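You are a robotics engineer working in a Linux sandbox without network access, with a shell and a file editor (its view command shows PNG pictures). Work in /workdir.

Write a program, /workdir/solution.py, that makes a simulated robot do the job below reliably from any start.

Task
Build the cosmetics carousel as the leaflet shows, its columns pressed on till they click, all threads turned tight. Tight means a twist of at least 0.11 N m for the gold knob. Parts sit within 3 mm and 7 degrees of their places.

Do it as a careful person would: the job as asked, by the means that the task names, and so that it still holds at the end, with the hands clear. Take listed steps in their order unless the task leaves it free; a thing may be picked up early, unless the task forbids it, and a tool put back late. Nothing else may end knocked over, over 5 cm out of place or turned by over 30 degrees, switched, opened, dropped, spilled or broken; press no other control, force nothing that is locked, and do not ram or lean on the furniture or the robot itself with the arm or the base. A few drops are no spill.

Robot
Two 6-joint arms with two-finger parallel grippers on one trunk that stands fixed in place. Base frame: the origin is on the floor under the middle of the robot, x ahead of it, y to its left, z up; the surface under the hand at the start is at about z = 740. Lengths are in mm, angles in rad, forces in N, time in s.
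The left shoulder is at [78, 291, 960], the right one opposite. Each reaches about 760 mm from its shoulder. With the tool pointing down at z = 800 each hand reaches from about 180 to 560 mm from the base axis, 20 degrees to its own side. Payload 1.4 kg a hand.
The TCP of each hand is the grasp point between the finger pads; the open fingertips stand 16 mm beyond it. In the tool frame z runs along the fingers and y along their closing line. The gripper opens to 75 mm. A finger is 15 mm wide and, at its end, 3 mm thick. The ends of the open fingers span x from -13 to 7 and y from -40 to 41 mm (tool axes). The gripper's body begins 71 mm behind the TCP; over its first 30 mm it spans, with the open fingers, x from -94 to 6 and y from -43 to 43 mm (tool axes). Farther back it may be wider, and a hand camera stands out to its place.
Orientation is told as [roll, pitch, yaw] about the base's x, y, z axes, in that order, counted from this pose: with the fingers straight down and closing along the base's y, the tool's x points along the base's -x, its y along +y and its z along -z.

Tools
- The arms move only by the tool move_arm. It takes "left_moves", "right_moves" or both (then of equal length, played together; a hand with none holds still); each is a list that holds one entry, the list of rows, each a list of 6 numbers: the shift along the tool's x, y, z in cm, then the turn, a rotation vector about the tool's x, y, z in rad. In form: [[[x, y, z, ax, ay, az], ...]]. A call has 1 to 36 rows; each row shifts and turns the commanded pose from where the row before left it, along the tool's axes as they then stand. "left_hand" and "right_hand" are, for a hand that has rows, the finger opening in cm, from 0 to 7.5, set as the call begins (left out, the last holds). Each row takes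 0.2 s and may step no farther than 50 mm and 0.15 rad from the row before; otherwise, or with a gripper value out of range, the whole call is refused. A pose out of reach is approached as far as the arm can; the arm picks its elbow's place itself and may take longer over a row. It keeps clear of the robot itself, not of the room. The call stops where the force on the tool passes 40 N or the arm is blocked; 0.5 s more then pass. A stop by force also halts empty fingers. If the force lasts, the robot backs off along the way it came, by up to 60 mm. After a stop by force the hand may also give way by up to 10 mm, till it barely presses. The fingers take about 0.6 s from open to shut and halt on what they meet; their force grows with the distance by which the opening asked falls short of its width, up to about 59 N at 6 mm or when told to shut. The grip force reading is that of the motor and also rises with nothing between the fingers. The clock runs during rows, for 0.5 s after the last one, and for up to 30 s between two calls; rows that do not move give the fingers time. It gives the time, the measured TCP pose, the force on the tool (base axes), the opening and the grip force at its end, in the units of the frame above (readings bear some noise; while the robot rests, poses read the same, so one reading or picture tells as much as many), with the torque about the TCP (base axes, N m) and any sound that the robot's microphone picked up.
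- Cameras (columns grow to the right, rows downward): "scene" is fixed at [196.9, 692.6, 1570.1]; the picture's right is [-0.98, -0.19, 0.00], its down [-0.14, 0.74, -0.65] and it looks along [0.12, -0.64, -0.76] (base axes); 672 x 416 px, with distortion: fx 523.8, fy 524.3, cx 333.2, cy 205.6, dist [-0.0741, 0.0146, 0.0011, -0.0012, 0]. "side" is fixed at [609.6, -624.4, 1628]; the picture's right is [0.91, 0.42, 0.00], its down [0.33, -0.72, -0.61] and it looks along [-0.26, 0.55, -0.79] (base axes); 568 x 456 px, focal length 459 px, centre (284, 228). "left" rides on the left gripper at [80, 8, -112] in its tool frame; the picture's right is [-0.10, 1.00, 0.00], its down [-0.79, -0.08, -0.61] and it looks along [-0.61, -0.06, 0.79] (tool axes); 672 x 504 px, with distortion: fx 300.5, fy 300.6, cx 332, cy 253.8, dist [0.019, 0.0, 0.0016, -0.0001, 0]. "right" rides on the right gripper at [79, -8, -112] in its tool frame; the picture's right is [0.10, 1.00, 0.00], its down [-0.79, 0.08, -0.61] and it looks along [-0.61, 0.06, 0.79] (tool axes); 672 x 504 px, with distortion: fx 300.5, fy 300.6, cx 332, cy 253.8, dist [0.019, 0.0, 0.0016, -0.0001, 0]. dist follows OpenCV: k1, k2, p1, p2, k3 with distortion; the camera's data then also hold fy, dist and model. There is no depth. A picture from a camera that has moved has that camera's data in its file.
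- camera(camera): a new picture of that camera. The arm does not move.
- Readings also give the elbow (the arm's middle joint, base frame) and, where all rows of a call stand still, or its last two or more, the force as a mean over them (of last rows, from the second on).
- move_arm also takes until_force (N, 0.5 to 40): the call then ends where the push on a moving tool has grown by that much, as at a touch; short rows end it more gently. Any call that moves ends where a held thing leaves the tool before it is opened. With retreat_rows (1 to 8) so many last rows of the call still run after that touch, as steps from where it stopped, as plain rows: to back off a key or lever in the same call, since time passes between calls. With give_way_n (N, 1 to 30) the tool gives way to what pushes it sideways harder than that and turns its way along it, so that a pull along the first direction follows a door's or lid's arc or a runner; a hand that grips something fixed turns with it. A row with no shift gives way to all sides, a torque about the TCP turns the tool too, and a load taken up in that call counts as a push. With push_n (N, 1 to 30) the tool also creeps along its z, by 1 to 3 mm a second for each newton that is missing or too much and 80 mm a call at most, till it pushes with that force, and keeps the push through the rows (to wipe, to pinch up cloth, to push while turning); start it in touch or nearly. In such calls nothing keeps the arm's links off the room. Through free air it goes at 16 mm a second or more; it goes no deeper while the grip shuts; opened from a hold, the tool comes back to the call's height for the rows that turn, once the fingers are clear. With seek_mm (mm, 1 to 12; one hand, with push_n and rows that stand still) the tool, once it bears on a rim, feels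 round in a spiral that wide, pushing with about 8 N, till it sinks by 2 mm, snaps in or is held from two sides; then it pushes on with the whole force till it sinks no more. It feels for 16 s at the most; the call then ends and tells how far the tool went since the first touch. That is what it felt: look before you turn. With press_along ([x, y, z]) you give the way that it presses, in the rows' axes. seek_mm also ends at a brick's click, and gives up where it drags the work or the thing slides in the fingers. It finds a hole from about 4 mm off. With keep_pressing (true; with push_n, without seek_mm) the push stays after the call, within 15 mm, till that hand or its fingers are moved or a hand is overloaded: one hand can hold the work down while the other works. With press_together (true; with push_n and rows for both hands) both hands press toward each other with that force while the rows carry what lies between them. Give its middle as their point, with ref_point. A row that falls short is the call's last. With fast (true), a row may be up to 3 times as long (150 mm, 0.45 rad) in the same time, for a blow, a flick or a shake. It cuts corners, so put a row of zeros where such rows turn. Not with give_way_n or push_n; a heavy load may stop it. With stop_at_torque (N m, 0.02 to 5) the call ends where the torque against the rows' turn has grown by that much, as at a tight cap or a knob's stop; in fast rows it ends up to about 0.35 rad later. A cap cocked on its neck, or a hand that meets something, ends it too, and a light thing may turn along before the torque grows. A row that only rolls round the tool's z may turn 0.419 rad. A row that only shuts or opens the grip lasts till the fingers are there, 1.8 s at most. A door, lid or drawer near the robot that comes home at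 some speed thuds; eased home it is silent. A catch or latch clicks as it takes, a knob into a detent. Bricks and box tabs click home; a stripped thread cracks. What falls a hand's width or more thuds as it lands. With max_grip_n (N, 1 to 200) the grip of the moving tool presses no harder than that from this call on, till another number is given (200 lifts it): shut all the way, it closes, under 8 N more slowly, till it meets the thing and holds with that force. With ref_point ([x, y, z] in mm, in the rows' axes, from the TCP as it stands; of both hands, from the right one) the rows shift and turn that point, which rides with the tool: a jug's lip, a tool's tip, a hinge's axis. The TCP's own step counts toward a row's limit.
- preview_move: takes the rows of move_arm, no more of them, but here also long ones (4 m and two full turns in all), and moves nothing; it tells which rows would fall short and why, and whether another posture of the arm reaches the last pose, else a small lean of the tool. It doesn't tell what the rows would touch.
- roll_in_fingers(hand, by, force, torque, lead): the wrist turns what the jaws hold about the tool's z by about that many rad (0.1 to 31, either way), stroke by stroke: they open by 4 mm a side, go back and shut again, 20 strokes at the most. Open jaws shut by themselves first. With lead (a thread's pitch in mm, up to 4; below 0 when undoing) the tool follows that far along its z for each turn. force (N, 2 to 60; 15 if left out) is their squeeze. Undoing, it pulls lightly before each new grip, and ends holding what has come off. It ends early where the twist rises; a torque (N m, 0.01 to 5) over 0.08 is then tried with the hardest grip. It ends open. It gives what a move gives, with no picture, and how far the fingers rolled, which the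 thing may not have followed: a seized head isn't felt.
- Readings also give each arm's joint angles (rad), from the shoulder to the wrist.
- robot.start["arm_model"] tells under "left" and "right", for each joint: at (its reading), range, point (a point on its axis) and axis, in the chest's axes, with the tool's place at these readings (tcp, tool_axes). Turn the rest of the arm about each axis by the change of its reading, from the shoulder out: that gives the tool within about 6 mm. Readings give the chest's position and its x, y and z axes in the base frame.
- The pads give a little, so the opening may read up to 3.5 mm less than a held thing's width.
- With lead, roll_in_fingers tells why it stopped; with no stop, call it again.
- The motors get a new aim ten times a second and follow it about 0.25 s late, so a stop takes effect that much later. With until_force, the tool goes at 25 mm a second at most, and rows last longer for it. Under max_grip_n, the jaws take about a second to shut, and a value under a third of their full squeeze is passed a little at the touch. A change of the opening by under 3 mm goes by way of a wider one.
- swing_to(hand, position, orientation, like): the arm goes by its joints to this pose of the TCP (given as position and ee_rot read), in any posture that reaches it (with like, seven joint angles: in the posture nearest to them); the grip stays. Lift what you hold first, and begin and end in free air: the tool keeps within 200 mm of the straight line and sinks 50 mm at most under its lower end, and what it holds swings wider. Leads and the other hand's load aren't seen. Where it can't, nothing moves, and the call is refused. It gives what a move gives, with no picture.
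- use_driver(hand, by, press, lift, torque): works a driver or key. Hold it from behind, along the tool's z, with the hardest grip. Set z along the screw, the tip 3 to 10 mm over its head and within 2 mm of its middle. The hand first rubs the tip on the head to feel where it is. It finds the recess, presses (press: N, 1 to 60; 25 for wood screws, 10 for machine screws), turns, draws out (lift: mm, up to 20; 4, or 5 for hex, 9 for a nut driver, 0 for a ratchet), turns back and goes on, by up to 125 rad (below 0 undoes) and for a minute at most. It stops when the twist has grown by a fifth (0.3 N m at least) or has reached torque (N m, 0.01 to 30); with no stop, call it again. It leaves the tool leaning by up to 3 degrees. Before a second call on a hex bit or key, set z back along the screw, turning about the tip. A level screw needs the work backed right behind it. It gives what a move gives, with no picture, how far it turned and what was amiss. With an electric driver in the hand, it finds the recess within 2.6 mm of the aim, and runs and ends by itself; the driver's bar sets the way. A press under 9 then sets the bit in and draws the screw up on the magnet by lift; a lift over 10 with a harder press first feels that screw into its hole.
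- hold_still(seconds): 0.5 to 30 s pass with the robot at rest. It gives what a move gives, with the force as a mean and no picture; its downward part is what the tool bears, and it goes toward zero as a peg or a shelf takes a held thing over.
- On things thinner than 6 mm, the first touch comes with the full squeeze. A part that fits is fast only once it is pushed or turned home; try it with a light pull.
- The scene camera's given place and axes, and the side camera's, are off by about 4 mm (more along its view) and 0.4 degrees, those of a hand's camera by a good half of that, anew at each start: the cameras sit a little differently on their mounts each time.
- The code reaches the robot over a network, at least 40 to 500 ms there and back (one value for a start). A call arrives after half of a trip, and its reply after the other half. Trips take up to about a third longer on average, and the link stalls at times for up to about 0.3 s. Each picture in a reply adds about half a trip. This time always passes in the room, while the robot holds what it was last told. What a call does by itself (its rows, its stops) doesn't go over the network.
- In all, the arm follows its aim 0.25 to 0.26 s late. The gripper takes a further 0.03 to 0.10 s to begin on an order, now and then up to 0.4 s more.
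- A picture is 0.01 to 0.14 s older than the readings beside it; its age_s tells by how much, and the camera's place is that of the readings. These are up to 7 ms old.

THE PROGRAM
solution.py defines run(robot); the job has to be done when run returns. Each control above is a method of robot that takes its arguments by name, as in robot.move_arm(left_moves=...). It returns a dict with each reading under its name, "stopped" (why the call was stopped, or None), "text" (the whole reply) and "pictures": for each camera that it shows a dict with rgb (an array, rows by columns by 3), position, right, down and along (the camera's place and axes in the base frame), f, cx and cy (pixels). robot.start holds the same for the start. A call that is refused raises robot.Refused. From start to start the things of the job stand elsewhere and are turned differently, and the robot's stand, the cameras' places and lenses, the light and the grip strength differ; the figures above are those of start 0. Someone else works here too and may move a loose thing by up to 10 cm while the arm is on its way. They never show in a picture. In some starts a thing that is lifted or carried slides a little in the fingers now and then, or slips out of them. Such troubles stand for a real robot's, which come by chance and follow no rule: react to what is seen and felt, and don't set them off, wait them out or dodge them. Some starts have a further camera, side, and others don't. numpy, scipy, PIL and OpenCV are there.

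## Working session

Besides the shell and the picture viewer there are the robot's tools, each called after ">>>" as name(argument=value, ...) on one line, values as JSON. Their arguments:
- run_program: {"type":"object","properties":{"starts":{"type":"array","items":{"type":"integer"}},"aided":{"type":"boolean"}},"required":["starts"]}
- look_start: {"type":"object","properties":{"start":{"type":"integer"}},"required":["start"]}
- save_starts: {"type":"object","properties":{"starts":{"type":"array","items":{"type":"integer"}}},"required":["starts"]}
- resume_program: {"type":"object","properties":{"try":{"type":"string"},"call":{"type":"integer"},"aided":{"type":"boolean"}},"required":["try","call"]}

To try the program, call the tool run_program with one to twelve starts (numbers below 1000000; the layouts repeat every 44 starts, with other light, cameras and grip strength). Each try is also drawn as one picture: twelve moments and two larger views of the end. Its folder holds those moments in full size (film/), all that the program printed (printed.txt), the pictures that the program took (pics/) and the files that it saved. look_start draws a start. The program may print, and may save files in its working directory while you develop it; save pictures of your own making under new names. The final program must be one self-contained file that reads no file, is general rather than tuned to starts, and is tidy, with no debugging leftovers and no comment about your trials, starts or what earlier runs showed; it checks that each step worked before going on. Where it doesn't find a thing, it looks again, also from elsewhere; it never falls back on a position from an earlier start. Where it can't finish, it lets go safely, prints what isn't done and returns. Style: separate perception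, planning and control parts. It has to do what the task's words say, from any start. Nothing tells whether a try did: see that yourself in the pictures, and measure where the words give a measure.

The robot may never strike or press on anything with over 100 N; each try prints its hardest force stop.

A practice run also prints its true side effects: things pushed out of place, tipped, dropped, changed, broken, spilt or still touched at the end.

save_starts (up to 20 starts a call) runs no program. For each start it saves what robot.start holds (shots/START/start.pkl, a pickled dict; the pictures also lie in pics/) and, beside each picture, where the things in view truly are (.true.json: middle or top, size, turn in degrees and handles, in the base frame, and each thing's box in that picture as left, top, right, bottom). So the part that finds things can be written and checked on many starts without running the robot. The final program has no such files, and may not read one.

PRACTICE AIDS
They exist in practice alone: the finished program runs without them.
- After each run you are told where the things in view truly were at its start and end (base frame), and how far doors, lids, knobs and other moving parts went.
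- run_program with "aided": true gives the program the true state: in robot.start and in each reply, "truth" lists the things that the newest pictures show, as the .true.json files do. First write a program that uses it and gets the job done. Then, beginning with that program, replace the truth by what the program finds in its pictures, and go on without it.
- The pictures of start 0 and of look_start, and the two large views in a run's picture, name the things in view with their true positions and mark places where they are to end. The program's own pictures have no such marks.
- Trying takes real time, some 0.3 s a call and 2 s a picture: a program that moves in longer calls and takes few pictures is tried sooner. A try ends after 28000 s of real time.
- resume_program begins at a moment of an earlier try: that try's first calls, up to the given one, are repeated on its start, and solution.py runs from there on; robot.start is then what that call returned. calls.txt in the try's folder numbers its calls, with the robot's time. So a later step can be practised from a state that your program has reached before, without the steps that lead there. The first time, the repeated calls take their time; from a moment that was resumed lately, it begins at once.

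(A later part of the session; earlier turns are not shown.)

```bash
cd /workdir; ls; ls dev dev/src; wc -l dev/src/*.py dev/*.py; cat dev/src/a_geometry.py dev/src/b_arm.py
```

```text
dev
pics
runs
shots
solution.py
start0
dev:
ba.pkl
ba.py
base.py
c_parts_G.txt
cal1.pkl
cal1.py
cal2.pkl
cal2.py
cal3.py
cal4.py
cal5.py
cal6.py
cam.py
crops.py
e1.py
e2.py
e3.py
e4.py
e5.py
e6.py
ed.py
fa.py
fitkin.py
hooks.py
kin.py
kp.py
lay.py
lg.py
m.png
mock.py
mont.py
off.py
slab.pkl
slab.py
src
sur
t1.py
t2.py
t3.py
t4.py
t5.py
t6.py
t7.py
t8.py
tr.py
vis0.py
why.py
wrap.py

dev/src:
a_geometry.py
b_arm.py
c_parts.py
d_perception.py
e_planning.py
f_control.py
g_job.py
   125 dev/src/a_geometry.py
    96 dev/src/b_arm.py
   261 dev/src/c_parts.py
   586 dev/src/d_perception.py
   281 dev/src/e_planning.py
   387 dev/src/f_control.py
    75 dev/src/g_job.py
    79 dev/ba.py
    26 dev/base.py
    41 dev/cal1.py
    45 dev/cal2.py
     8 dev/cal3.py
    45 dev/cal4.py
     9 dev/cal5.py
    35 dev/cal6.py
    12 dev/cam.py
    23 dev/crops.py
    11 dev/e1.py
    16 dev/e2.py
    24 dev/e3.py
    32 dev/e4.py
    21 dev/e5.py
    38 dev/e6.py
    11 dev/ed.py
    42 dev/fa.py
    43 dev/fitkin.py
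    60 dev/hooks.py
    62 dev/kin.py
    27 dev/kp.py
    21 dev/lay.py
     8 dev/lg.py
    56 dev/mock.py
    12 dev/mont.py
    31 dev/off.py
    41 dev/slab.py
    12 dev/t1.py
    23 dev/t2.py
    16 dev/t3.py
    11 dev/t4.py
    15 dev/t5.py
    13 dev/t6.py
    13 dev/t7.py
    12 dev/t8.py
    16 dev/tr.py
   101 dev/vis0.py
    21 dev/why.py
     8 dev/wrap.py
  2951 total
"""Builds the cosmetics carousel with two soft arms and their hand cameras.

The file has these parts: geometry, the arms' model, the parts' model, perception, planning,
control, and the job itself. Lengths are in mm, angles in rad, forces in N. A pose is a 4 x 4
matrix; a twist is a shift and a rotation vector that move a pose about its own origin.
"""
import itertools
from dataclasses import dataclass, replace

import cv2
import numpy as np
from scipy.sparse.csgraph import dijkstra
from scipy.spatial.distance import cdist
from scipy.spatial.transform import Rotation

# ======================================================================================
# Geometry
# ======================================================================================

X, Y, Z = 0, 1, 2
UP = np.array([0.0, 0.0, 1.0])
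QUARTER = np.pi / 2


def norm(v):
    return np.sqrt(np.sum(np.square(v), axis=-1))


def unit(v):
    return v / (norm(v)[..., None] + 1e-12)


def wrapped(angle, period=2 * np.pi):
    return (angle + period / 2) % period - period / 2


def grid(*axes):
    """Every combination of the given values, as one flat array for each axis."""
    return [a.ravel() for a in np.meshgrid(*axes, indexing="ij")]


def turn(axis, angle):
    angle = np.asarray(angle, float)
    pose = np.tile(np.eye(4), angle.shape + (1, 1))
    i, j = (axis + 1) % 3, (axis + 2) % 3
    pose[..., i, i] = pose[..., j, j] = np.cos(angle)
    pose[..., j, i] = np.sin(angle)
    pose[..., i, j] = -pose[..., j, i]
    return pose


def shift(by):
    by = np.asarray(by, float)
    pose = np.tile(np.eye(4), by.shape[:-1] + (1, 1))
    pose[..., :3, 3] = by
    return pose


def rise(height):
    return shift(np.multiply.outer(height, UP))


def inverse(pose):
    return np.linalg.inv(pose)


def origin(pose):
    return pose[..., :3, 3]


def placed(pose, points):
    """Points of a body (n x 3) at its pose, or at each of several poses."""
    return np.asarray(points) @ np.swapaxes(pose[..., :3, :3], -1, -2) + pose[..., None, :3, 3]


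def twisted(pose, twist):
    twist = np.array(twist, float)
    moved = shift(origin(pose) + twist[..., :3])
    moved[..., :3, :3] = Rotation.from_rotvec(twist[..., 3:]).as_matrix() @ pose[..., :3, :3]
    return moved


def twist_between(start, end):
    rotation = end[..., :3, :3] @ np.swapaxes(start[..., :3, :3], -1, -2)
    return np.concatenate([origin(end) - origin(start),
                           Rotation.from_matrix(rotation).as_rotvec()], axis=-1)


def lever(centre, point):
    """Maps a body's twist about centre to the same motion told about point."""
    matrix = np.eye(6)
    matrix[:3, 3:] = np.cross(np.eye(3), point - centre).T
    return matrix


def axes_of(pose):
    """Maps a twist in the pose's own axes to the axes that the pose is given in."""
    return np.kron(np.eye(2), pose[:3, :3])


def yaw_of(pose):
    return np.arctan2(pose[..., 1, 0], pose[..., 0, 0])


def lean_of(pose):
    return np.arccos(np.clip(pose[..., 2, 2], -1, 1))


def spun(pose, centre, angle):
    """The pose turned about the upright line through centre."""
    return shift(centre) @ turn(Z, angle) @ shift(-centre) @ pose


def turned_like(pose, other, period):
    """The pose turned about its own z by whole periods, or freely if period is 0, to be like other."""
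    relative = inverse(pose) @ other
    angle = np.arctan2(relative[1, 0] - relative[0, 1], relative[0, 0] + relative[1, 1])
    return pose @ turn(Z, np.round(angle / period) * period if period else angle)


def pointing(heading, tilt):
    """A tool's turn: fingers down, then tilted toward the heading, with a level closing line."""
    return turn(Z, heading) @ turn(Y, np.pi - np.asarray(tilt))


# ======================================================================================
# The arms' model
# ======================================================================================

SIDES = {"left": 1, "right": -1}
OTHER = {"left": "right", "right": "left"}
JOINT_LOW = np.array([-2.0, -1.2, 0.34, -1.535, -1.535, -2.059])
JOINT_HIGH = np.array([2.0, 2.05, 2.9, 1.535, 1.535, 2.059])
ELBOW_OFFSET = 60.0
PAD = np.array([-0.5, 0, 9.5])  # the point between the fingertips that takes hold, in the tool's axes
STIFFNESS = np.array([80.0, 80.0, 80.0, 10.0, 10.0, 10.0])  # N m per rad

# The ways in which a real arm differs from its readings, and how large these tend to be.
BASE, ZERO, LINK, TOOL, SAG, PLAY, MOUNT, DRIFT = (
    slice(a, b) for a, b in itertools.pairwise([0, 6, 12, 15, 18, 24, 30, 36, 42]))
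ERROR_MEAN = np.r_[0, 0, 0, 0, -0.014, 0, np.zeros(12), np.array([0, 0.8, 0.7, 6, 5.5, 0]) / 1e3,
                   np.array([1.2, 0.8, 0.8, 1.3, 1.2, 0.8]) / 1e3, np.zeros(12)]
ERROR_SPREAD = np.r_[11, 4, 4, 0.004, 0.007, 0, np.array([10, 10, 14, 40, 25, 50]) / 1e3,
                     1.2, 1.2, 1.2, 2, 2, 3, np.array([0, 0.4, 0.4, 2, 3, 0]) / 1e3,
                     np.full(6, 0.8e-3), 2, 2, 3, np.full(3, 0.005),
                     np.array([1, 0.8, 0.8, 1.5, 1.5, 1.5]) / 1e3]


def gravity_load(q):
    """The torque that the arm's own weight puts on each joint, in N m."""
    fore = q[..., 1] + q[..., 2]
    pitch = fore + q[..., 3]
    load = np.zeros(np.shape(q))
    load[..., 4] = 0.65 * np.cos(pitch) * np.sin(q[..., 4])
    load[..., 3] = (1.06 + 0.65 * np.cos(q[..., 4])) * np.sin(pitch)
    load[..., 2] = load[..., 3] + 5.04 * np.sin(fore) - 1.23 * np.cos(fore)
    load[..., 1] = load[..., 2] + 8.54 * np.sin(q[..., 1])
    return load


def joint_room(q):
    """How far the joints stay from their limits; negative beyond them or out of reach."""
    return np.nan_to_num(np.minimum(q - JOINT_LOW, JOINT_HIGH - q).min(axis=-1), nan=-1.0)


class Linkage:
    """Where an arm's links are for given joint readings. Without errors: as the robot reads it."""

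    def __init__(self, side, mount=np.eye(4), errors=np.zeros(len(ERROR_MEAN))):
        self.side, self.mount, self.errors = side, mount, errors
        self.base = twisted(shift([60, 300 * SIDES[side], 960]), errors[BASE])
        self.upper, self.fore, self.wrist = np.array([264, 245, 74.3]) + errors[LINK]
        self.hand = np.array([44, 0, 166]) + errors[TOOL]

    def corrected(self, change):
        return Linkage(self.side, self.mount, self.errors + change)

    def bend(self, q):
        return self.errors[ZERO] + self.errors[DRIFT] + self.errors[SAG] * gravity_load(q)

    def frames(self, q, slack=0.0):
        """The poses of the six links and the tool. slack tells which way each gear last drove."""
        q = np.moveaxis(q + self.bend(q) - self.errors[PLAY] * slack, -1, 0)
        steps = [self.base @ turn(Z, q[0]), shift([20, 0, 0]) @ turn(Y, q[1]),
                 rise(self.upper) @ turn(Y, q[2]),
                 shift([-ELBOW_OFFSET, 0, self.fore]) @ turn(Y, q[3]),
                 rise(self.wrist) @ turn(X, q[4]), turn(Z, q[5]), shift(self.hand)]
        return list(itertools.accumulate(steps, np.matmul))

    def tool(self, q, slack=0.0):
        return self.frames(q, slack)[-1]

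    def camera(self, q, slack=0.0):
        return self.tool(q, slack) @ twisted(self.mount, self.errors[MOUNT])

    def jacobian(self, q, point):
        """The twist of the tool about a point for a turn of each joint."""
        columns = []
        for frame, axis in zip(self.frames(q), (Z, Y, Y, Y, X, Z)):
            columns.append(np.r_[np.cross(frame[:3, axis], point - origin(frame)), frame[:3, axis]])
        return np.transpose(columns)

    def solve(self, pose):
        """The joint readings at which the tool has this pose; NaN where it is out of reach."""
        wrist = inverse(self.base) @ pose @ shift(-self.hand)
        x, y, z = np.moveaxis(origin(wrist), -1, 0)
        azimuth = np.arctan2(y, x)
        m = turn(Z, -azimuth) @ wrist
        pitch = np.arctan2(m[..., 0, 2], m[..., 2, 2]) % (2 * np.pi)
        out, up = np.hypot(x, y) - 20 - self.wrist * np.sin(pitch), z - self.wrist * np.cos(pitch)
        fore = np.hypot(ELBOW_OFFSET, self.fore)
        cosine = (out ** 2 + up ** 2 - self.upper ** 2 - fore ** 2) / (2 * self.upper * fore)
        fold = np.arccos(np.where(np.abs(cosine) <= 1, cosine, np.nan))
        shoulder = np.arctan2(out, up) - np.arctan2(fore * np.sin(fold), self.upper + fore * cosine)
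        elbow = fold + np.arctan2(ELBOW_OFFSET, self.fore)
        q = np.stack([azimuth, shoulder, elbow, pitch - shoulder - elbow,
                      -np.arcsin(np.clip(m[..., 1, 2], -1, 1)),
                      np.arctan2(m[..., 1, 0], m[..., 1, 1])], axis=-1)
        return q - self.bend(q - self.bend(q))
```

```bash
cd /workdir; cat dev/src/f_control.py dev/src/g_job.py dev/hooks.py
```

```text
# ======================================================================================
# Control
# ======================================================================================

ROW_SHIFT, ROW_TURN, CALL_ROWS = 48.0, 0.145, 36
FRICTION = np.array([9.7, 5.9, 8.0, 15, 16.5, 17.5]) / 1e3  # how far a moving joint trails its aim
LOAD_FRICTION = np.array([0, 1.63, 1.8, 4, 4, 0]) / 1e3  # and how much more for each N m that it bears
PULSE_GAIN = np.array([0.8, 0.8, 0.8, 1.25, 1.25, 1.25])
HOVER = 6.0
SEARCH_PATTERN = [(0, 0), (0, 0), (0, 1), (0, -1), (1, 0), (-1, 0)]


class Trouble(Exception):
    """A step did not work."""


class Arm:
    """Drives one arm by its joints, making up for their friction."""

    def __init__(self, robot, side):
        self.robot, self.side = robot, side
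        self.nominal = Linkage(side)
        self.friction_trim = np.zeros((2, 6))  # for turning up and down
        self.pulse_trim = np.zeros((2, 6))
        self.load = 0.0
        self.slack = np.zeros(6)
        self.q = None
        self.sounds = []
        self.read(robot.start)
        self.aim = self.q.copy()

    def read(self, reply):
        """Takes the readings from a reply. The pose tells the joints more finely than they do."""
        self.reply = reply
        pose = shift(reply[f"{self.side}_position"])
        pose[:3, :3] = Rotation.from_euler("xyz", reply[f"{self.side}_ee_rot"]).as_matrix()
        pose = pose @ pointing(0, 0)
        j, s = reply[f"{self.side}_joint angles"], -SIDES[self.side]
        q = np.array([s * j[0], j[1], j[3], j[4], s * (j[5] - QUARTER), s * j[6]])
        weight = np.repeat([0.02, 2.5], 3)
        rows = self.nominal.jacobian(q, origin(pose)) * weight[:, None]
        miss = twist_between(self.nominal.tool(q), pose) * weight
        q = q + np.linalg.solve(rows.T @ rows + np.eye(6), rows.T @ miss)
        if self.q is not None:
            self.slack = np.clip(self.slack + (q - self.q) / 0.003, -1, 1)
        self.q = q
        self.gap = reply[f"{self.side}_finger_gap"]
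        self.force = np.array(reply[f"{self.side}_ft_force"])

    def resync(self):
        """Makes the commanded pose known again after a call that ended early."""
        try:
            self.read(self.robot.swing_to(hand=self.side,
                                          position=list(self.reply[f"{self.side}_position"]),
                                          orientation=list(self.reply[f"{self.side}_ee_rot"])))
        except self.robot.Refused:
            pass
        self.aim = self.q.copy()

    def steps(self, aims):
        """The tool's step from each aim to the next, in its own axes, and each one's size in rows."""
        poses = self.nominal.tool(np.array(aims))
        steps = twist_between(np.eye(4), inverse(poses[:-1]) @ poses[1:])
        return steps, np.maximum(norm(steps[:, :3]) / ROW_SHIFT, norm(steps[:, 3:]) / ROW_TURN)

    def bearing(self, q, force):
        """How far the aim must lead each joint for the fingertips to push with this force."""
        pad = placed(self.nominal.tool(q), [PAD])[0]
        return force @ self.nominal.jacobian(q, pad)[:3] / 1e3 / STIFFNESS

    def play(self, aims, gap=None, **options):
        """Commands one set of joint angles a row."""
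        aims = [q + self.bearing(q, self.load * UP) for q in aims]
        rows = [self.aim]
        for aim, size in zip(aims, self.steps([self.aim, *aims])[1]):
            rows.extend(np.linspace(rows[-1], aim, int(1.2 * size if size > 1 else 0) + 2)[1:])
        steps = self.steps(rows)[0] * np.repeat([0.1, 1], 3)
        if gap is not None:
            options[f"{self.side}_hand"] = float(np.clip(gap, 0, 75)) / 10
        for first in range(0, len(steps), CALL_ROWS):
            options[f"{self.side}_moves"] = [steps[first:first + CALL_ROWS].tolist()]
            reply = self.robot.move_arm(**options)
            self.read(reply)
            if reply["stopped"] or any("out of reach" in key for key in reply):
                self.resync()
                raise Trouble(f"the {self.side} arm stopped: {reply['stopped'] or 'out of reach'}")
        self.aim = rows[-1]

    def friction(self, q, way):
        """How far the aim must lead each joint to keep it going this way."""
        lead = FRICTION + LOAD_FRICTION * np.abs(gravity_load(q))
        return way * (lead + np.where(way > 0, *self.friction_trim))

    def follow(self, legs, gap=None):
        """Runs along legs, each a list of postures and a pace, and comes to rest unstrained."""
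        path = [self.q]
        for postures, pace in legs:
            postures = np.array([path[-1], *postures])
            sizes = np.maximum(self.steps(postures)[1],
                               np.abs(np.diff(postures, axis=0)).max(axis=1) / 0.16)
            along = np.r_[0, np.cumsum(sizes + 1e-6)]
            count = int(1.5 * along[-1] / pace) + 2
            eased = along[-1] * (1 - np.cos(np.linspace(0, np.pi, count + 1)[1:])) / 2
            path.extend(np.transpose([np.interp(eased, along, joint) for joint in postures.T]))
        path = np.array(path)
        way, ways, ahead = np.zeros(6), [], path[-1]
        for q in path[-2::-1]:
            way = np.where(np.abs(ahead - q) > 0.003, np.sign(ahead - q), way)
            ahead = np.clip(ahead, q - 0.003, q + 0.003)
            ways.insert(0, way)
        for i in range(1, len(ways)):
            ways[i] = np.where(ways[i] == 0, ways[i - 1], ways[i])
        aims = path[1:] + self.friction(path[1:], np.array(ways))
        self.play([self.q + 0.9 * self.friction(self.q, ways[0]), *aims, aims[-1], path[-1]], gap)
        way = ways[-1]
        far = np.max((path[-1] - path[-12:]) * way, axis=0) > 0.02
        self.slack = np.where(far, way, self.slack)
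        lag = np.clip((path[-1] - self.q) * way, -0.006, 0.006) * far
        self.friction_trim += 0.25 * lag * np.array([way > 0, way < 0])
        self.friction_trim = np.clip(self.friction_trim, -0.008, 0.008)

    def nudge(self, change, tolerance):
        """Turns joints by a few mrad with short pulses. Friction holds the others where they are."""
        goal, wanted = self.q + change, change != 0
        for _ in range(7):
            before, left = self.q, (goal - self.q) * wanted
            way = np.sign(left) * (np.abs(left) > tolerance)
            if not way.any():
                return
            lead = 0.8 * self.friction(before, way) + way * np.where(way > 0, *self.pulse_trim)
            pulse = before + lead + PULSE_GAIN * left * np.abs(way)
            self.play([pulse, pulse, before + left * np.abs(way)])
            short = np.clip((goal - self.q) * way, -0.004, 0.004) + 0.002 * ((self.q - before) * way < 0.0005)
            self.pulse_trim = np.clip(self.pulse_trim + 0.6 * short * [way > 0, way < 0], -0.01, 0.012)

    def press(self, q, force):
        """Builds up a force from the posture q and keeps it on."""
        aim = q + self.bearing(q, force)
        self.play([*np.linspace(self.aim, aim, 5)[1:], aim])

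    def relax(self):
        self.play(np.linspace(self.aim, self.q, 4)[1:])

    def grip(self, gap, force=200):
        """Opens or shuts the fingers with the arm at rest."""
        self.read(self.robot.move_arm(**{f"{self.side}_moves": [[[0] * 6]], f"{self.side}_hand": gap / 10},
                                      max_grip_n=force))

    def picture(self):
        return self.robot.camera(camera=self.side)["pictures"][self.side]


class Hands:
    """The things that the two hands can do: go, look, take, set down, fit."""

    def __init__(self, robot):
        self.arms = {side: Arm(robot, side) for side in SIDES}
        self.scene = Scene(self.arms, robot.start["pictures"])
        self.planner = Planner(self.scene)
        self.views = {}
        for side in SIDES:
            self.scene.find_fingers(side, robot.start["pictures"][side])

    def go(self, side, q, gap=None, then=()):
        """Takes an arm to a posture by a free route, and on along further legs."""
        arm = self.arms[side]
        reachable = q is not None and joint_room(q) > 0.02
        route = self.planner.route(side, q, max(arm.gap, gap or 0)) if reachable else None
        if route is None:
            raise Trouble(f"the {side} arm finds no free way")
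        pace = 0.55 if self.scene.held(side) else 0.8
        arm.follow([([stop], pace) for stop in route] + list(then), gap)

    def park(self, side):
        q = self.planner.parked(side)
        if np.abs(q - self.arms[side].q).max() > 0.1:
            self.go(side, q)

    def slide(self, side, by, pace=0.3):
        arm = self.arms[side]
        arm.follow([(self.planner.straight(side, arm.q, by), pace)])

    def look(self, side):
        self.views[side] = view = self.scene.view(side, self.arms[side].picture())
        self.scene.observe(view)
        return view

    def survey(self):
        """Looks over the table with both hands; learns the arms' errors and where everything is."""
        scene, planner, views = self.scene, self.planner, []

        def picture_from(side, q, gap):
            self.arms[side].follow([([q], 0.8)], gap)
            picture = self.arms[side].picture()
            scene.find_fingers(side, picture)
            self.views[side] = scene.view(side, picture)
            views.append(self.views[side])

        for side in SIDES:
            picture_from(side, planner.posture(side, 280, -0.25, 1000, 0, -0.08), 75)
        for side in SIDES:
            picture_from(side, planner.posture(side, 330, 0.85, 990, -0.5, 0), 75)
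            picture_from(side, planner.posture(side, 250, 0.5, 980, 0.3, -0.2), 0)
            picture_from(side, planner.posture(side, 300, 0.0, 990, -0.3, 0.1), 0)
        scene.mat = find_mat(views)
        if scene.mat is None:
            raise Trouble("the mat with the parts is not in sight")
        for side, sense in SIDES.items():
            for x, y, heading in ((70, 250, -0.3), (90, 40, -0.4), (-50, 120, 0.5)):
                spot = placed(scene.mat[1], [[x, sense * y, MAT_TOP]])[0]
                picture_from(side, planner.overlook(side, spot, -sense * heading), 0)
            self.arms[side].follow([([planner.parked(side)], 0.8)])
        views.sort(key=lambda view: view.side)
        scene.calibrate(views)
        loose = [thing for thing in scene.things if not thing.base]
        scene.search([thing for thing in loose if thing.shape.size > 50], views)
        scene.mat = find_mat(views)
        scene.search([thing for thing in loose if thing.lost], views)

    def take(self, thing, transfer):
        """Picks a thing up and measures how it sits in the fingers."""
        side, scene = transfer.side, self.scene
        arm = self.arms[side]
        self.park(OTHER[side])
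        for _ in range(2):
            ready = thing.pose @ transfer.grip @ rise(-BACK_OFF)
            self.go(side, scene.linkages[side].solve(ready), opening(transfer.width))
            self.look(side)
            if not thing.seen:
                thing.misses += 2
                raise Trouble(f"the {thing.kind.name} is not where it was")
            goal = thing.pose @ transfer.grip
            if norm(origin(goal @ rise(-BACK_OFF)) - origin(ready)) < 8:
                break
        q = scene.linkages[side].solve(goal)
        if joint_room(q) < 0.02:
            raise Trouble(f"the {thing.kind.name} is out of reach")
        arm.follow([(self.planner.straight(side, q, -0.7 * BACK_OFF * goal[:3, 2])[::-1], 0.22)])
        arm.nudge(self.planner.last_turns(side, shift(PAD), goal @ shift(PAD), 30), 0.004)
        lying = inverse(scene.tool(side)) @ thing.pose
        arm.grip(0)
        support = thing.base or thing
        scene.loosen(scene.stack(support), [1.5, 1.5, 0.2, 0.003, 0.003, 0.02])
        if not -4.5 < arm.gap - transfer.width < 2:
            self.let_go(side, transfer.width)
            raise Trouble(f"the fingers did not close on the {thing.kind.name}")
        pinched = inverse(transfer.grip)
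        slip = lever(origin(pinched), PAD) @ twist_between(pinched, lying) * [1, 0, 1, 0, 1, 0]
        thing.holder, thing.base, arm.load = side, None, thing.kind.hold[2]
        scene.put(thing, twisted(pinched, lever(PAD, origin(pinched)) @ slip), [0.8, 0.5, 0.7, 0.012, 0.03, 0.012])
        self.slide(side, 35 * UP, 0.2)
        self.look(side)
        self.check_held(thing)

    def check_held(self, thing):
        """Raises Trouble if the newest picture and readings say that the thing has left the fingers."""
        arm = self.arms[thing.holder]
        if not thing.seen and (thing.lost or arm.gap < 0.5 * thing.kind.hold[1]):
            thing.pose, thing.holder, arm.load = None, None, 0.0
            raise Trouble(f"the {thing.kind.name} slipped out of the fingers")

    def let_go(self, side, width=None):
        """Opens the fingers, backs away and looks at what was left."""
        arm, thing, tool = self.arms[side], self.scene.held(side), self.scene.tool(side)
        if thing:
            pose, thing.holder, arm.load = self.scene.pose(thing), None, 0.0
            if thing.base:
                pose = thing.base.pose @ thing.seat
            self.scene.put(thing, pose, [1, 1, 1.5, 0.03, 0.03, 0.04])
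        arm.grip(opening(max(arm.gap + 2, width or 0)))
        self.slide(side, -BACK_OFF * tool[:3, 2])
        self.look(side)

    def set_down(self, thing, pose):
        """Sets a held thing down on the mat."""
        side = thing.holder
        pose = self.planner.placing(thing, [pose], 20)[0]
        if pose is None:
            raise Trouble(f"the {thing.kind.name} can't be set down there")
        q = self.scene.linkages[side].solve(pose @ inverse(thing.pose))
        line = self.planner.straight(side, q, 25 * UP)[::-1]
        self.go(side, line[0], then=[(line, 0.15)])
        self.arms[side].press(q, -3 * UP)
        self.arms[side].relax()
        self.let_go(side)

    def home(self, thing, base, seat):
        """Where a held thing belongs, turned as it is held as far as its symmetry allows."""
        period = thing.kind.period if base.kind.period else 0
        return turned_like(base.pose @ seat, self.scene.pose(thing), period)

    def hover(self, thing, entry):
        """Brings a held thing to just over its entry, so that lowering the shoulder alone takes it there."""
        side = thing.holder
        linkage = self.scene.linkages[side]
        q = linkage.solve(entry @ inverse(thing.pose))
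        if joint_room(q) < 0.02:
            raise Trouble(f"the place of the {thing.kind.name} is out of reach")
        q[1] += HOVER / linkage.jacobian(q, origin(entry))[2, 1]
        line = self.planner.straight(side, q, 22 * UP)[::-1]
        self.go(side, line[0], then=[(line, 0.15)])

    def line_up(self, thing, joint, seat, offset):
        """Looks and corrects till the hovering thing is in line with its seat; gives the shoulder's
        turn that then brings it to the entry."""
        side = thing.holder
        arm = self.arms[side]
        for attempt in range(6):
            self.look(side)
            self.check_held(thing)
            if joint.base.lost:
                raise Trouble(f"the {joint.base.kind.name} is not where it was")
            entry = self.home(thing, joint.base, seat) @ shift([*offset, joint.depth])
            change = self.planner.last_turns(side, thing.pose, entry, joint.girth)
            miss = np.abs(change[3:]).max()
            if miss > 0.035 or change[1] < 0:
                self.slide(side, 12 * UP)
                self.hover(thing, entry)
                continue
            arm.nudge(change * [0, 0, 0, 1, 1, 1], joint.play / np.array([1, 1, 1, 500, 600, 200]))
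            if miss < 0.006 * joint.play or attempt >= 3:
                return change[1]
        raise Trouble(f"the {thing.kind.name} can't be lined up")

    def short_of(self, thing, joint, seat):
        """How far a held thing is above its seat."""
        return (inverse(joint.base.pose @ seat) @ self.scene.pose(thing))[2, 3]

    def insert(self, thing, joint, seat, offset):
        """Lowers a hovering thing into its seat; tells whether it went in."""
        side = thing.holder
        arm, axis = self.arms[side], joint.base.pose[:3, 2]
        lower = self.line_up(thing, joint, seat, offset)
        sink = -self.scene.linkages[side].jacobian(arm.q, origin(self.scene.pose(thing)))[2, 1]
        entered = arm.q + [0, lower + 3 / sink, 0, 0, 0, 0]
        arm.follow([([entered], 0.06)])
        line = self.planner.straight(side, arm.q, -axis * (self.short_of(thing, joint, seat) + 1))
        arm.follow([(line, 0.08)])
        self.scene.loosen([thing], [0.3, 0.1, 0.3, 0.003, 0.02, 0.003])
        return self.short_of(thing, joint, seat) < joint.depth - 5.5

    def fit(self, thing, joint, seats):
        """Puts a held thing into one of the seats and keeps hold of it; gives that seat."""
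        side, scene = thing.holder, self.scene
        pose, index = self.planner.placing(thing, joint.base.pose @ seats, joint.depth + HOVER)
        if pose is None:
            raise Trouble(f"the {thing.kind.name} can't be put in with this grip")
        seat = seats[index]
        if thing.shape.size > 50:
            tool = pose @ rise(joint.depth + 30) @ inverse(thing.pose)
            below = joint.base if joint.base.shape.size > 50 else joint.base.base
            q = self.planner.viewpoint(self.views[side], placed(below.pose, below.shape.corners),
                                       shift(-origin(tool))[None] @ tool, scene.linkages[side].solve(tool))
            if q is not None:
                self.go(side, q)
                self.look(side)
                pose = turned_like(joint.base.pose @ seat, pose, joint.base.kind.period)
        self.hover(thing, pose @ rise(joint.depth))
        for offset in joint.play * np.array(SEARCH_PATTERN):
            entered = self.insert(thing, joint, seat, offset)
            self.touched(joint.base)
            if entered:
                return inverse(joint.base.pose) @ self.home(thing, joint.base, seat)
            self.slide(side, (joint.depth + 15 - self.short_of(thing, joint, seat)) * UP, 0.15)
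            self.hover(thing, self.home(thing, joint.base, seat) @ rise(joint.depth))
        raise Trouble(f"the {thing.kind.name} does not go in")

    def touched(self, thing):
        """Allows that a thing, and each one that it sits on, gave way a little."""
        while thing:
            spin = 0.05 if thing.kind is LARGE_TRAY else 0.003
            self.scene.loosen(self.scene.stack(thing), [0.4, 0.4, 0.1, 0.002, 0.002, spin])
            thing = thing.base

    def push_home(self, thing, joint, seat):
        """Presses an inserted thing down and lets go of it."""
        side = thing.holder
        arm, axis = self.arms[side], joint.base.pose[:3, 2]
        for force in joint.forces:
            left = np.clip(self.short_of(thing, joint, seat), 0, 5)
            arm.press(self.planner.straight(side, arm.q, -left * axis)[-1], -force * axis)
        arm.relax()
        self.touched(joint.base)
        thing.base, thing.seat = joint.base, seat
        self.let_go(side)


# ======================================================================================
# The job
# ======================================================================================

@dataclass
class Joint:
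    """One step of the leaflet: parts of one kind go onto a base."""
    kind: Kind
    base: Thing
    seats: np.ndarray  # where they belong, in the base's axes
    depth: float  # how far they slide in
    play: float  # how far off they may be and still go in
    girth: float  # how far from their axis that play is measured; 0 if they are round there
    forces: tuple  # presses that seat them


def groove_seats(radius):
    return turn(Z, np.arange(4) * QUARTER) @ shift([radius, 0, 3])


LEAFLET = [
    (RING, rise([12]), 24, 2.0, 0, (3,)),
    (LARGE_TRAY, rise([20]), 16, 1.5, 0, (6, 14, 22)),
    (TALL_DIVIDER, groove_seats(49.6), 11.7, 0.6, 30, (6, 14)),
    (LONG_COLUMN, rise([19]), 14, 1.0, 20, (8, 14, 20, 28)),
    (MEDIUM_TRAY, rise([65]), 14, 1.0, 20, (8, 14, 20, 28)),
    (LOW_DIVIDER, groove_seats(39.6), 11.7, 0.6, 25, (6, 10)),
    (SHORT_COLUMN, rise([19]), 14, 1.0, 20, (8, 14, 20, 28)),
    (SMALL_TRAY, rise([35]), 14, 1.0, 20, (8, 14, 20, 28)),
    (SHORT_COLUMN, rise([19]), 14, 1.0, 20, (8, 14, 20, 28)),
    (PLATE, rise([35]), 14, 1.0, 20, (8, 14, 20, 28)),
]


class Job:
    def __init__(self, robot):
        self.hands = Hands(robot)
        self.scene, self.planner = self.hands.scene, self.hands.planner
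        self.foot = self.scene.add(FOOT)
        for kind in (LARGE_TRAY, MEDIUM_TRAY, PLATE):
            self.scene.add(kind)
        for rack_kind, kind in ((TALL_RACK, TALL_DIVIDER), (LOW_RACK, LOW_DIVIDER)):
            rack = self.scene.add(rack_kind)
            for y in (-51, -17, 17, 51):
                self.scene.add(kind, rack, shift([0, y, 3.6]))
        for kind in (SMALL_TRAY, RING, LONG_COLUMN, SHORT_COLUMN, SHORT_COLUMN, KNOB):
            self.scene.add(kind)

    def top(self):
        """The uppermost of the built parts that carry others."""
        return [thing for thing in self.scene.stack(self.foot)
                if thing.kind not in (RING, TALL_DIVIDER, LOW_DIVIDER)][-1]

    def mount(self, joint):
        """Puts one more part of the joint's kind in its place."""
        built = self.scene.stack(self.foot)
        taken = [origin(thing.seat) for thing in built if thing.base is joint.base and thing.kind is joint.kind]
        seats = np.array([seat for seat in joint.seats if all(norm(origin(seat) - at) > 10 for at in taken)])
        thing = min((thing for thing in self.scene.things if thing.kind is joint.kind and thing not in built),
                    key=lambda thing: norm(origin(thing.pose) - origin(self.foot.pose)))
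        transfer = self.planner.transfer(thing, joint.base.pose @ seats, joint.depth + 15)
        if transfer is None:
            raise Trouble(f"no hand can bring the {thing.kind.name} to its place")
        self.hands.take(thing, transfer)
        seat = self.hands.fit(thing, joint, seats)
        self.hands.push_home(thing, joint, seat)


def run(robot):
    job = Job(robot)
    job.hands.survey()
    for kind, seats, *fit in LEAFLET:
        joint = Joint(kind, job.top(), seats, *fit)
        for _ in seats:
            job.mount(joint)

# ---- development hooks ----
import pickle, time, traceback
np.set_printoptions(precision=2, suppress=True, linewidth=190)
LOG = []
class Spy:
    def __init__(s, r): s.r = r; s.start = r.start; s.Refused = r.Refused; s.n = 0; s.clock = 0; s.truth = r.start.get('truth'); s.note('start', {}, r.start)
    def note(s, name, kw, out):
        o = {k: v for k, v in out.items() if k not in ('pictures', 'arm_model') and (k != 'text' or name != 'move_arm')}
        o['pictures'] = {c: {k: v for k, v in p.items() if k != 'rgb'} for c, p in (out.get('pictures') or {}).items()}
        s.clock = out.get('clock', s.clock); s.truth = out.get('truth') or s.truth
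        LOG.append(dict(n=s.n, call=name, kw={k: v for k, v in kw.items() if 'moves' not in k}, out=o))
    def __getattr__(s, name):
        def f(**kw):
            out = getattr(s.r, name)(**kw); s.n += 1; s.note(name, kw, out); return out
        return f
def _wrap(cls, name, after):
    old = getattr(cls, name)
    def new(self, *a, **k):
        out = old(self, *a, **k); after(self, out, *a, **k); return out
    setattr(cls, name, new)
_wrap(Arm, 'play', lambda s, o, *a, **k: LOG[-1].update(side=s.side, q=s.q.copy(), aim=s.aim.copy(), aims=np.array(a[0])))
_wrap(Arm, 'follow', lambda s, o, *a, **k: LOG[-1].update(follow=1, trim=s.friction_trim.copy(), slack=s.slack.copy()))
_wrap(Arm, 'picture', lambda s, o: LOG[-1].update(side=s.side, q=s.q.copy(), aim=s.aim.copy(), slack=s.slack.copy(), gap=s.gap))

def _ab(t): return ''.join(w[0] for w in t.kind.name.split()) + str((t.state.start - 84) // 6)
def _say(*a): _OUT.write(f'{SPY.n} {SPY.clock:.0f}s ' + ' '.join(str(x) for x in a) + '\n'); _OUT.flush()
_OUT = open('trace.txt', 'w')
_wrap(Scene, 'track', lambda s, o, v, t, *a, **k: setattr(t, '_fit', (o.support, o.shown, o.spread)))
def _state(sc):
    return dict(things=[(t.pose, t.holder, t.base and sc.things.index(t.base), t.seat, t.seen, t.misses) for t in sc.things], err={k: (l.mount, l.errors) for k, l in sc.linkages.items()},
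                mat=sc.mat and (sc.mat[0].boxes[0], sc.mat[1]), arms={k: {n: getattr(a, n) for n in ('q', 'aim', 'slack', 'gap', 'load', 'friction_trim', 'pulse_trim')} for k, a in sc.arms.items()})
def _looked(s, o, side):
    LOG[-1].update(state=_state(s.scene), cov=s.scene.covariance.astype(np.float32))
    _say('  look', side[0], ' '.join(f"{_ab(t)}{'*' if t.holder else ''}{'' if t.seen else '!'}:{t._fit[0]*100:.0f}/{t._fit[1]*100:.0f}" for t in s.scene.things if t.pose is not None and (t.holder or t.misses or t is JOB.top())))
_wrap(Hands, 'look', _looked)
_KNOWN = ('left_', 'right_', 'left joints allow', 'right joints allow', 'clock', 'stopped', 'text', 'pictures', 'truth', 'chest', 'arm_model')
def _read(s, o, r):
    x = {k: v for k, v in r.items() if not k.startswith(_KNOWN)}
    if x or r.get('stopped'): _say('  REPLY', x, r.get('stopped'))
_wrap(Arm, 'read', _read)
_wrap(Planner, 'last_turns', lambda s, o, *a: _say('  turns', (o[[1, 3, 4, 5]] * 1e3).round(1)))
_wrap(Hands, 'short_of', lambda s, o, t, *a: _say('  short', round(o, 1), s.arms[t.holder].force))
_wrap(Arm, 'press', lambda s, o, q, f: _say('  press', round(norm(f)), s.force))
_wrap(Arm, 'grip', lambda s, o, *a, **k: _say('  grip', a, s.gap))
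_wrap(Planner, 'transfer', lambda s, o, t, *a: _say('TRANSFER', _ab(t), origin(t.pose), o and (o.side, o.width, 'tilt', round(np.degrees(np.pi - lean_of(t.pose @ o.grip))), o.stopover is not None)))
def _ck(tag):
    pickle.dump(dict(_state(JOB.scene), cov=JOB.scene.covariance), open(f'ck{SPY.n}.pkl', 'wb')); _say('CHECKPOINT', tag)
def _pushed(s, o, t, joint, seat):
    _say('SEATED', _ab(t), t.seen, twist_between(np.eye(4), inverse(joint.base.pose @ seat) @ t.pose) * [1, 1, 1, 57, 57, 57]); _ck(_ab(t))
_wrap(Hands, 'push_home', _pushed)
_wrap(Hands, 'survey', lambda s, o: _ck('survey lost: ' + ' '.join(_ab(t) for t in s.scene.things if t.lost)))
_wrap(Job, '__init__', lambda s, o, r: globals().update(JOB=s))
_run = run
def run(robot):
    global SPY
    t0 = time.time(); SPY = Spy(robot)
    try: _run(SPY)
    except Exception: traceback.print_exc()
    pickle.dump(LOG, open('log.pkl', 'wb')); print('real', round(time.time() - t0), 'cpu', round(time.process_time()), 'sim', round(SPY.clock))
```

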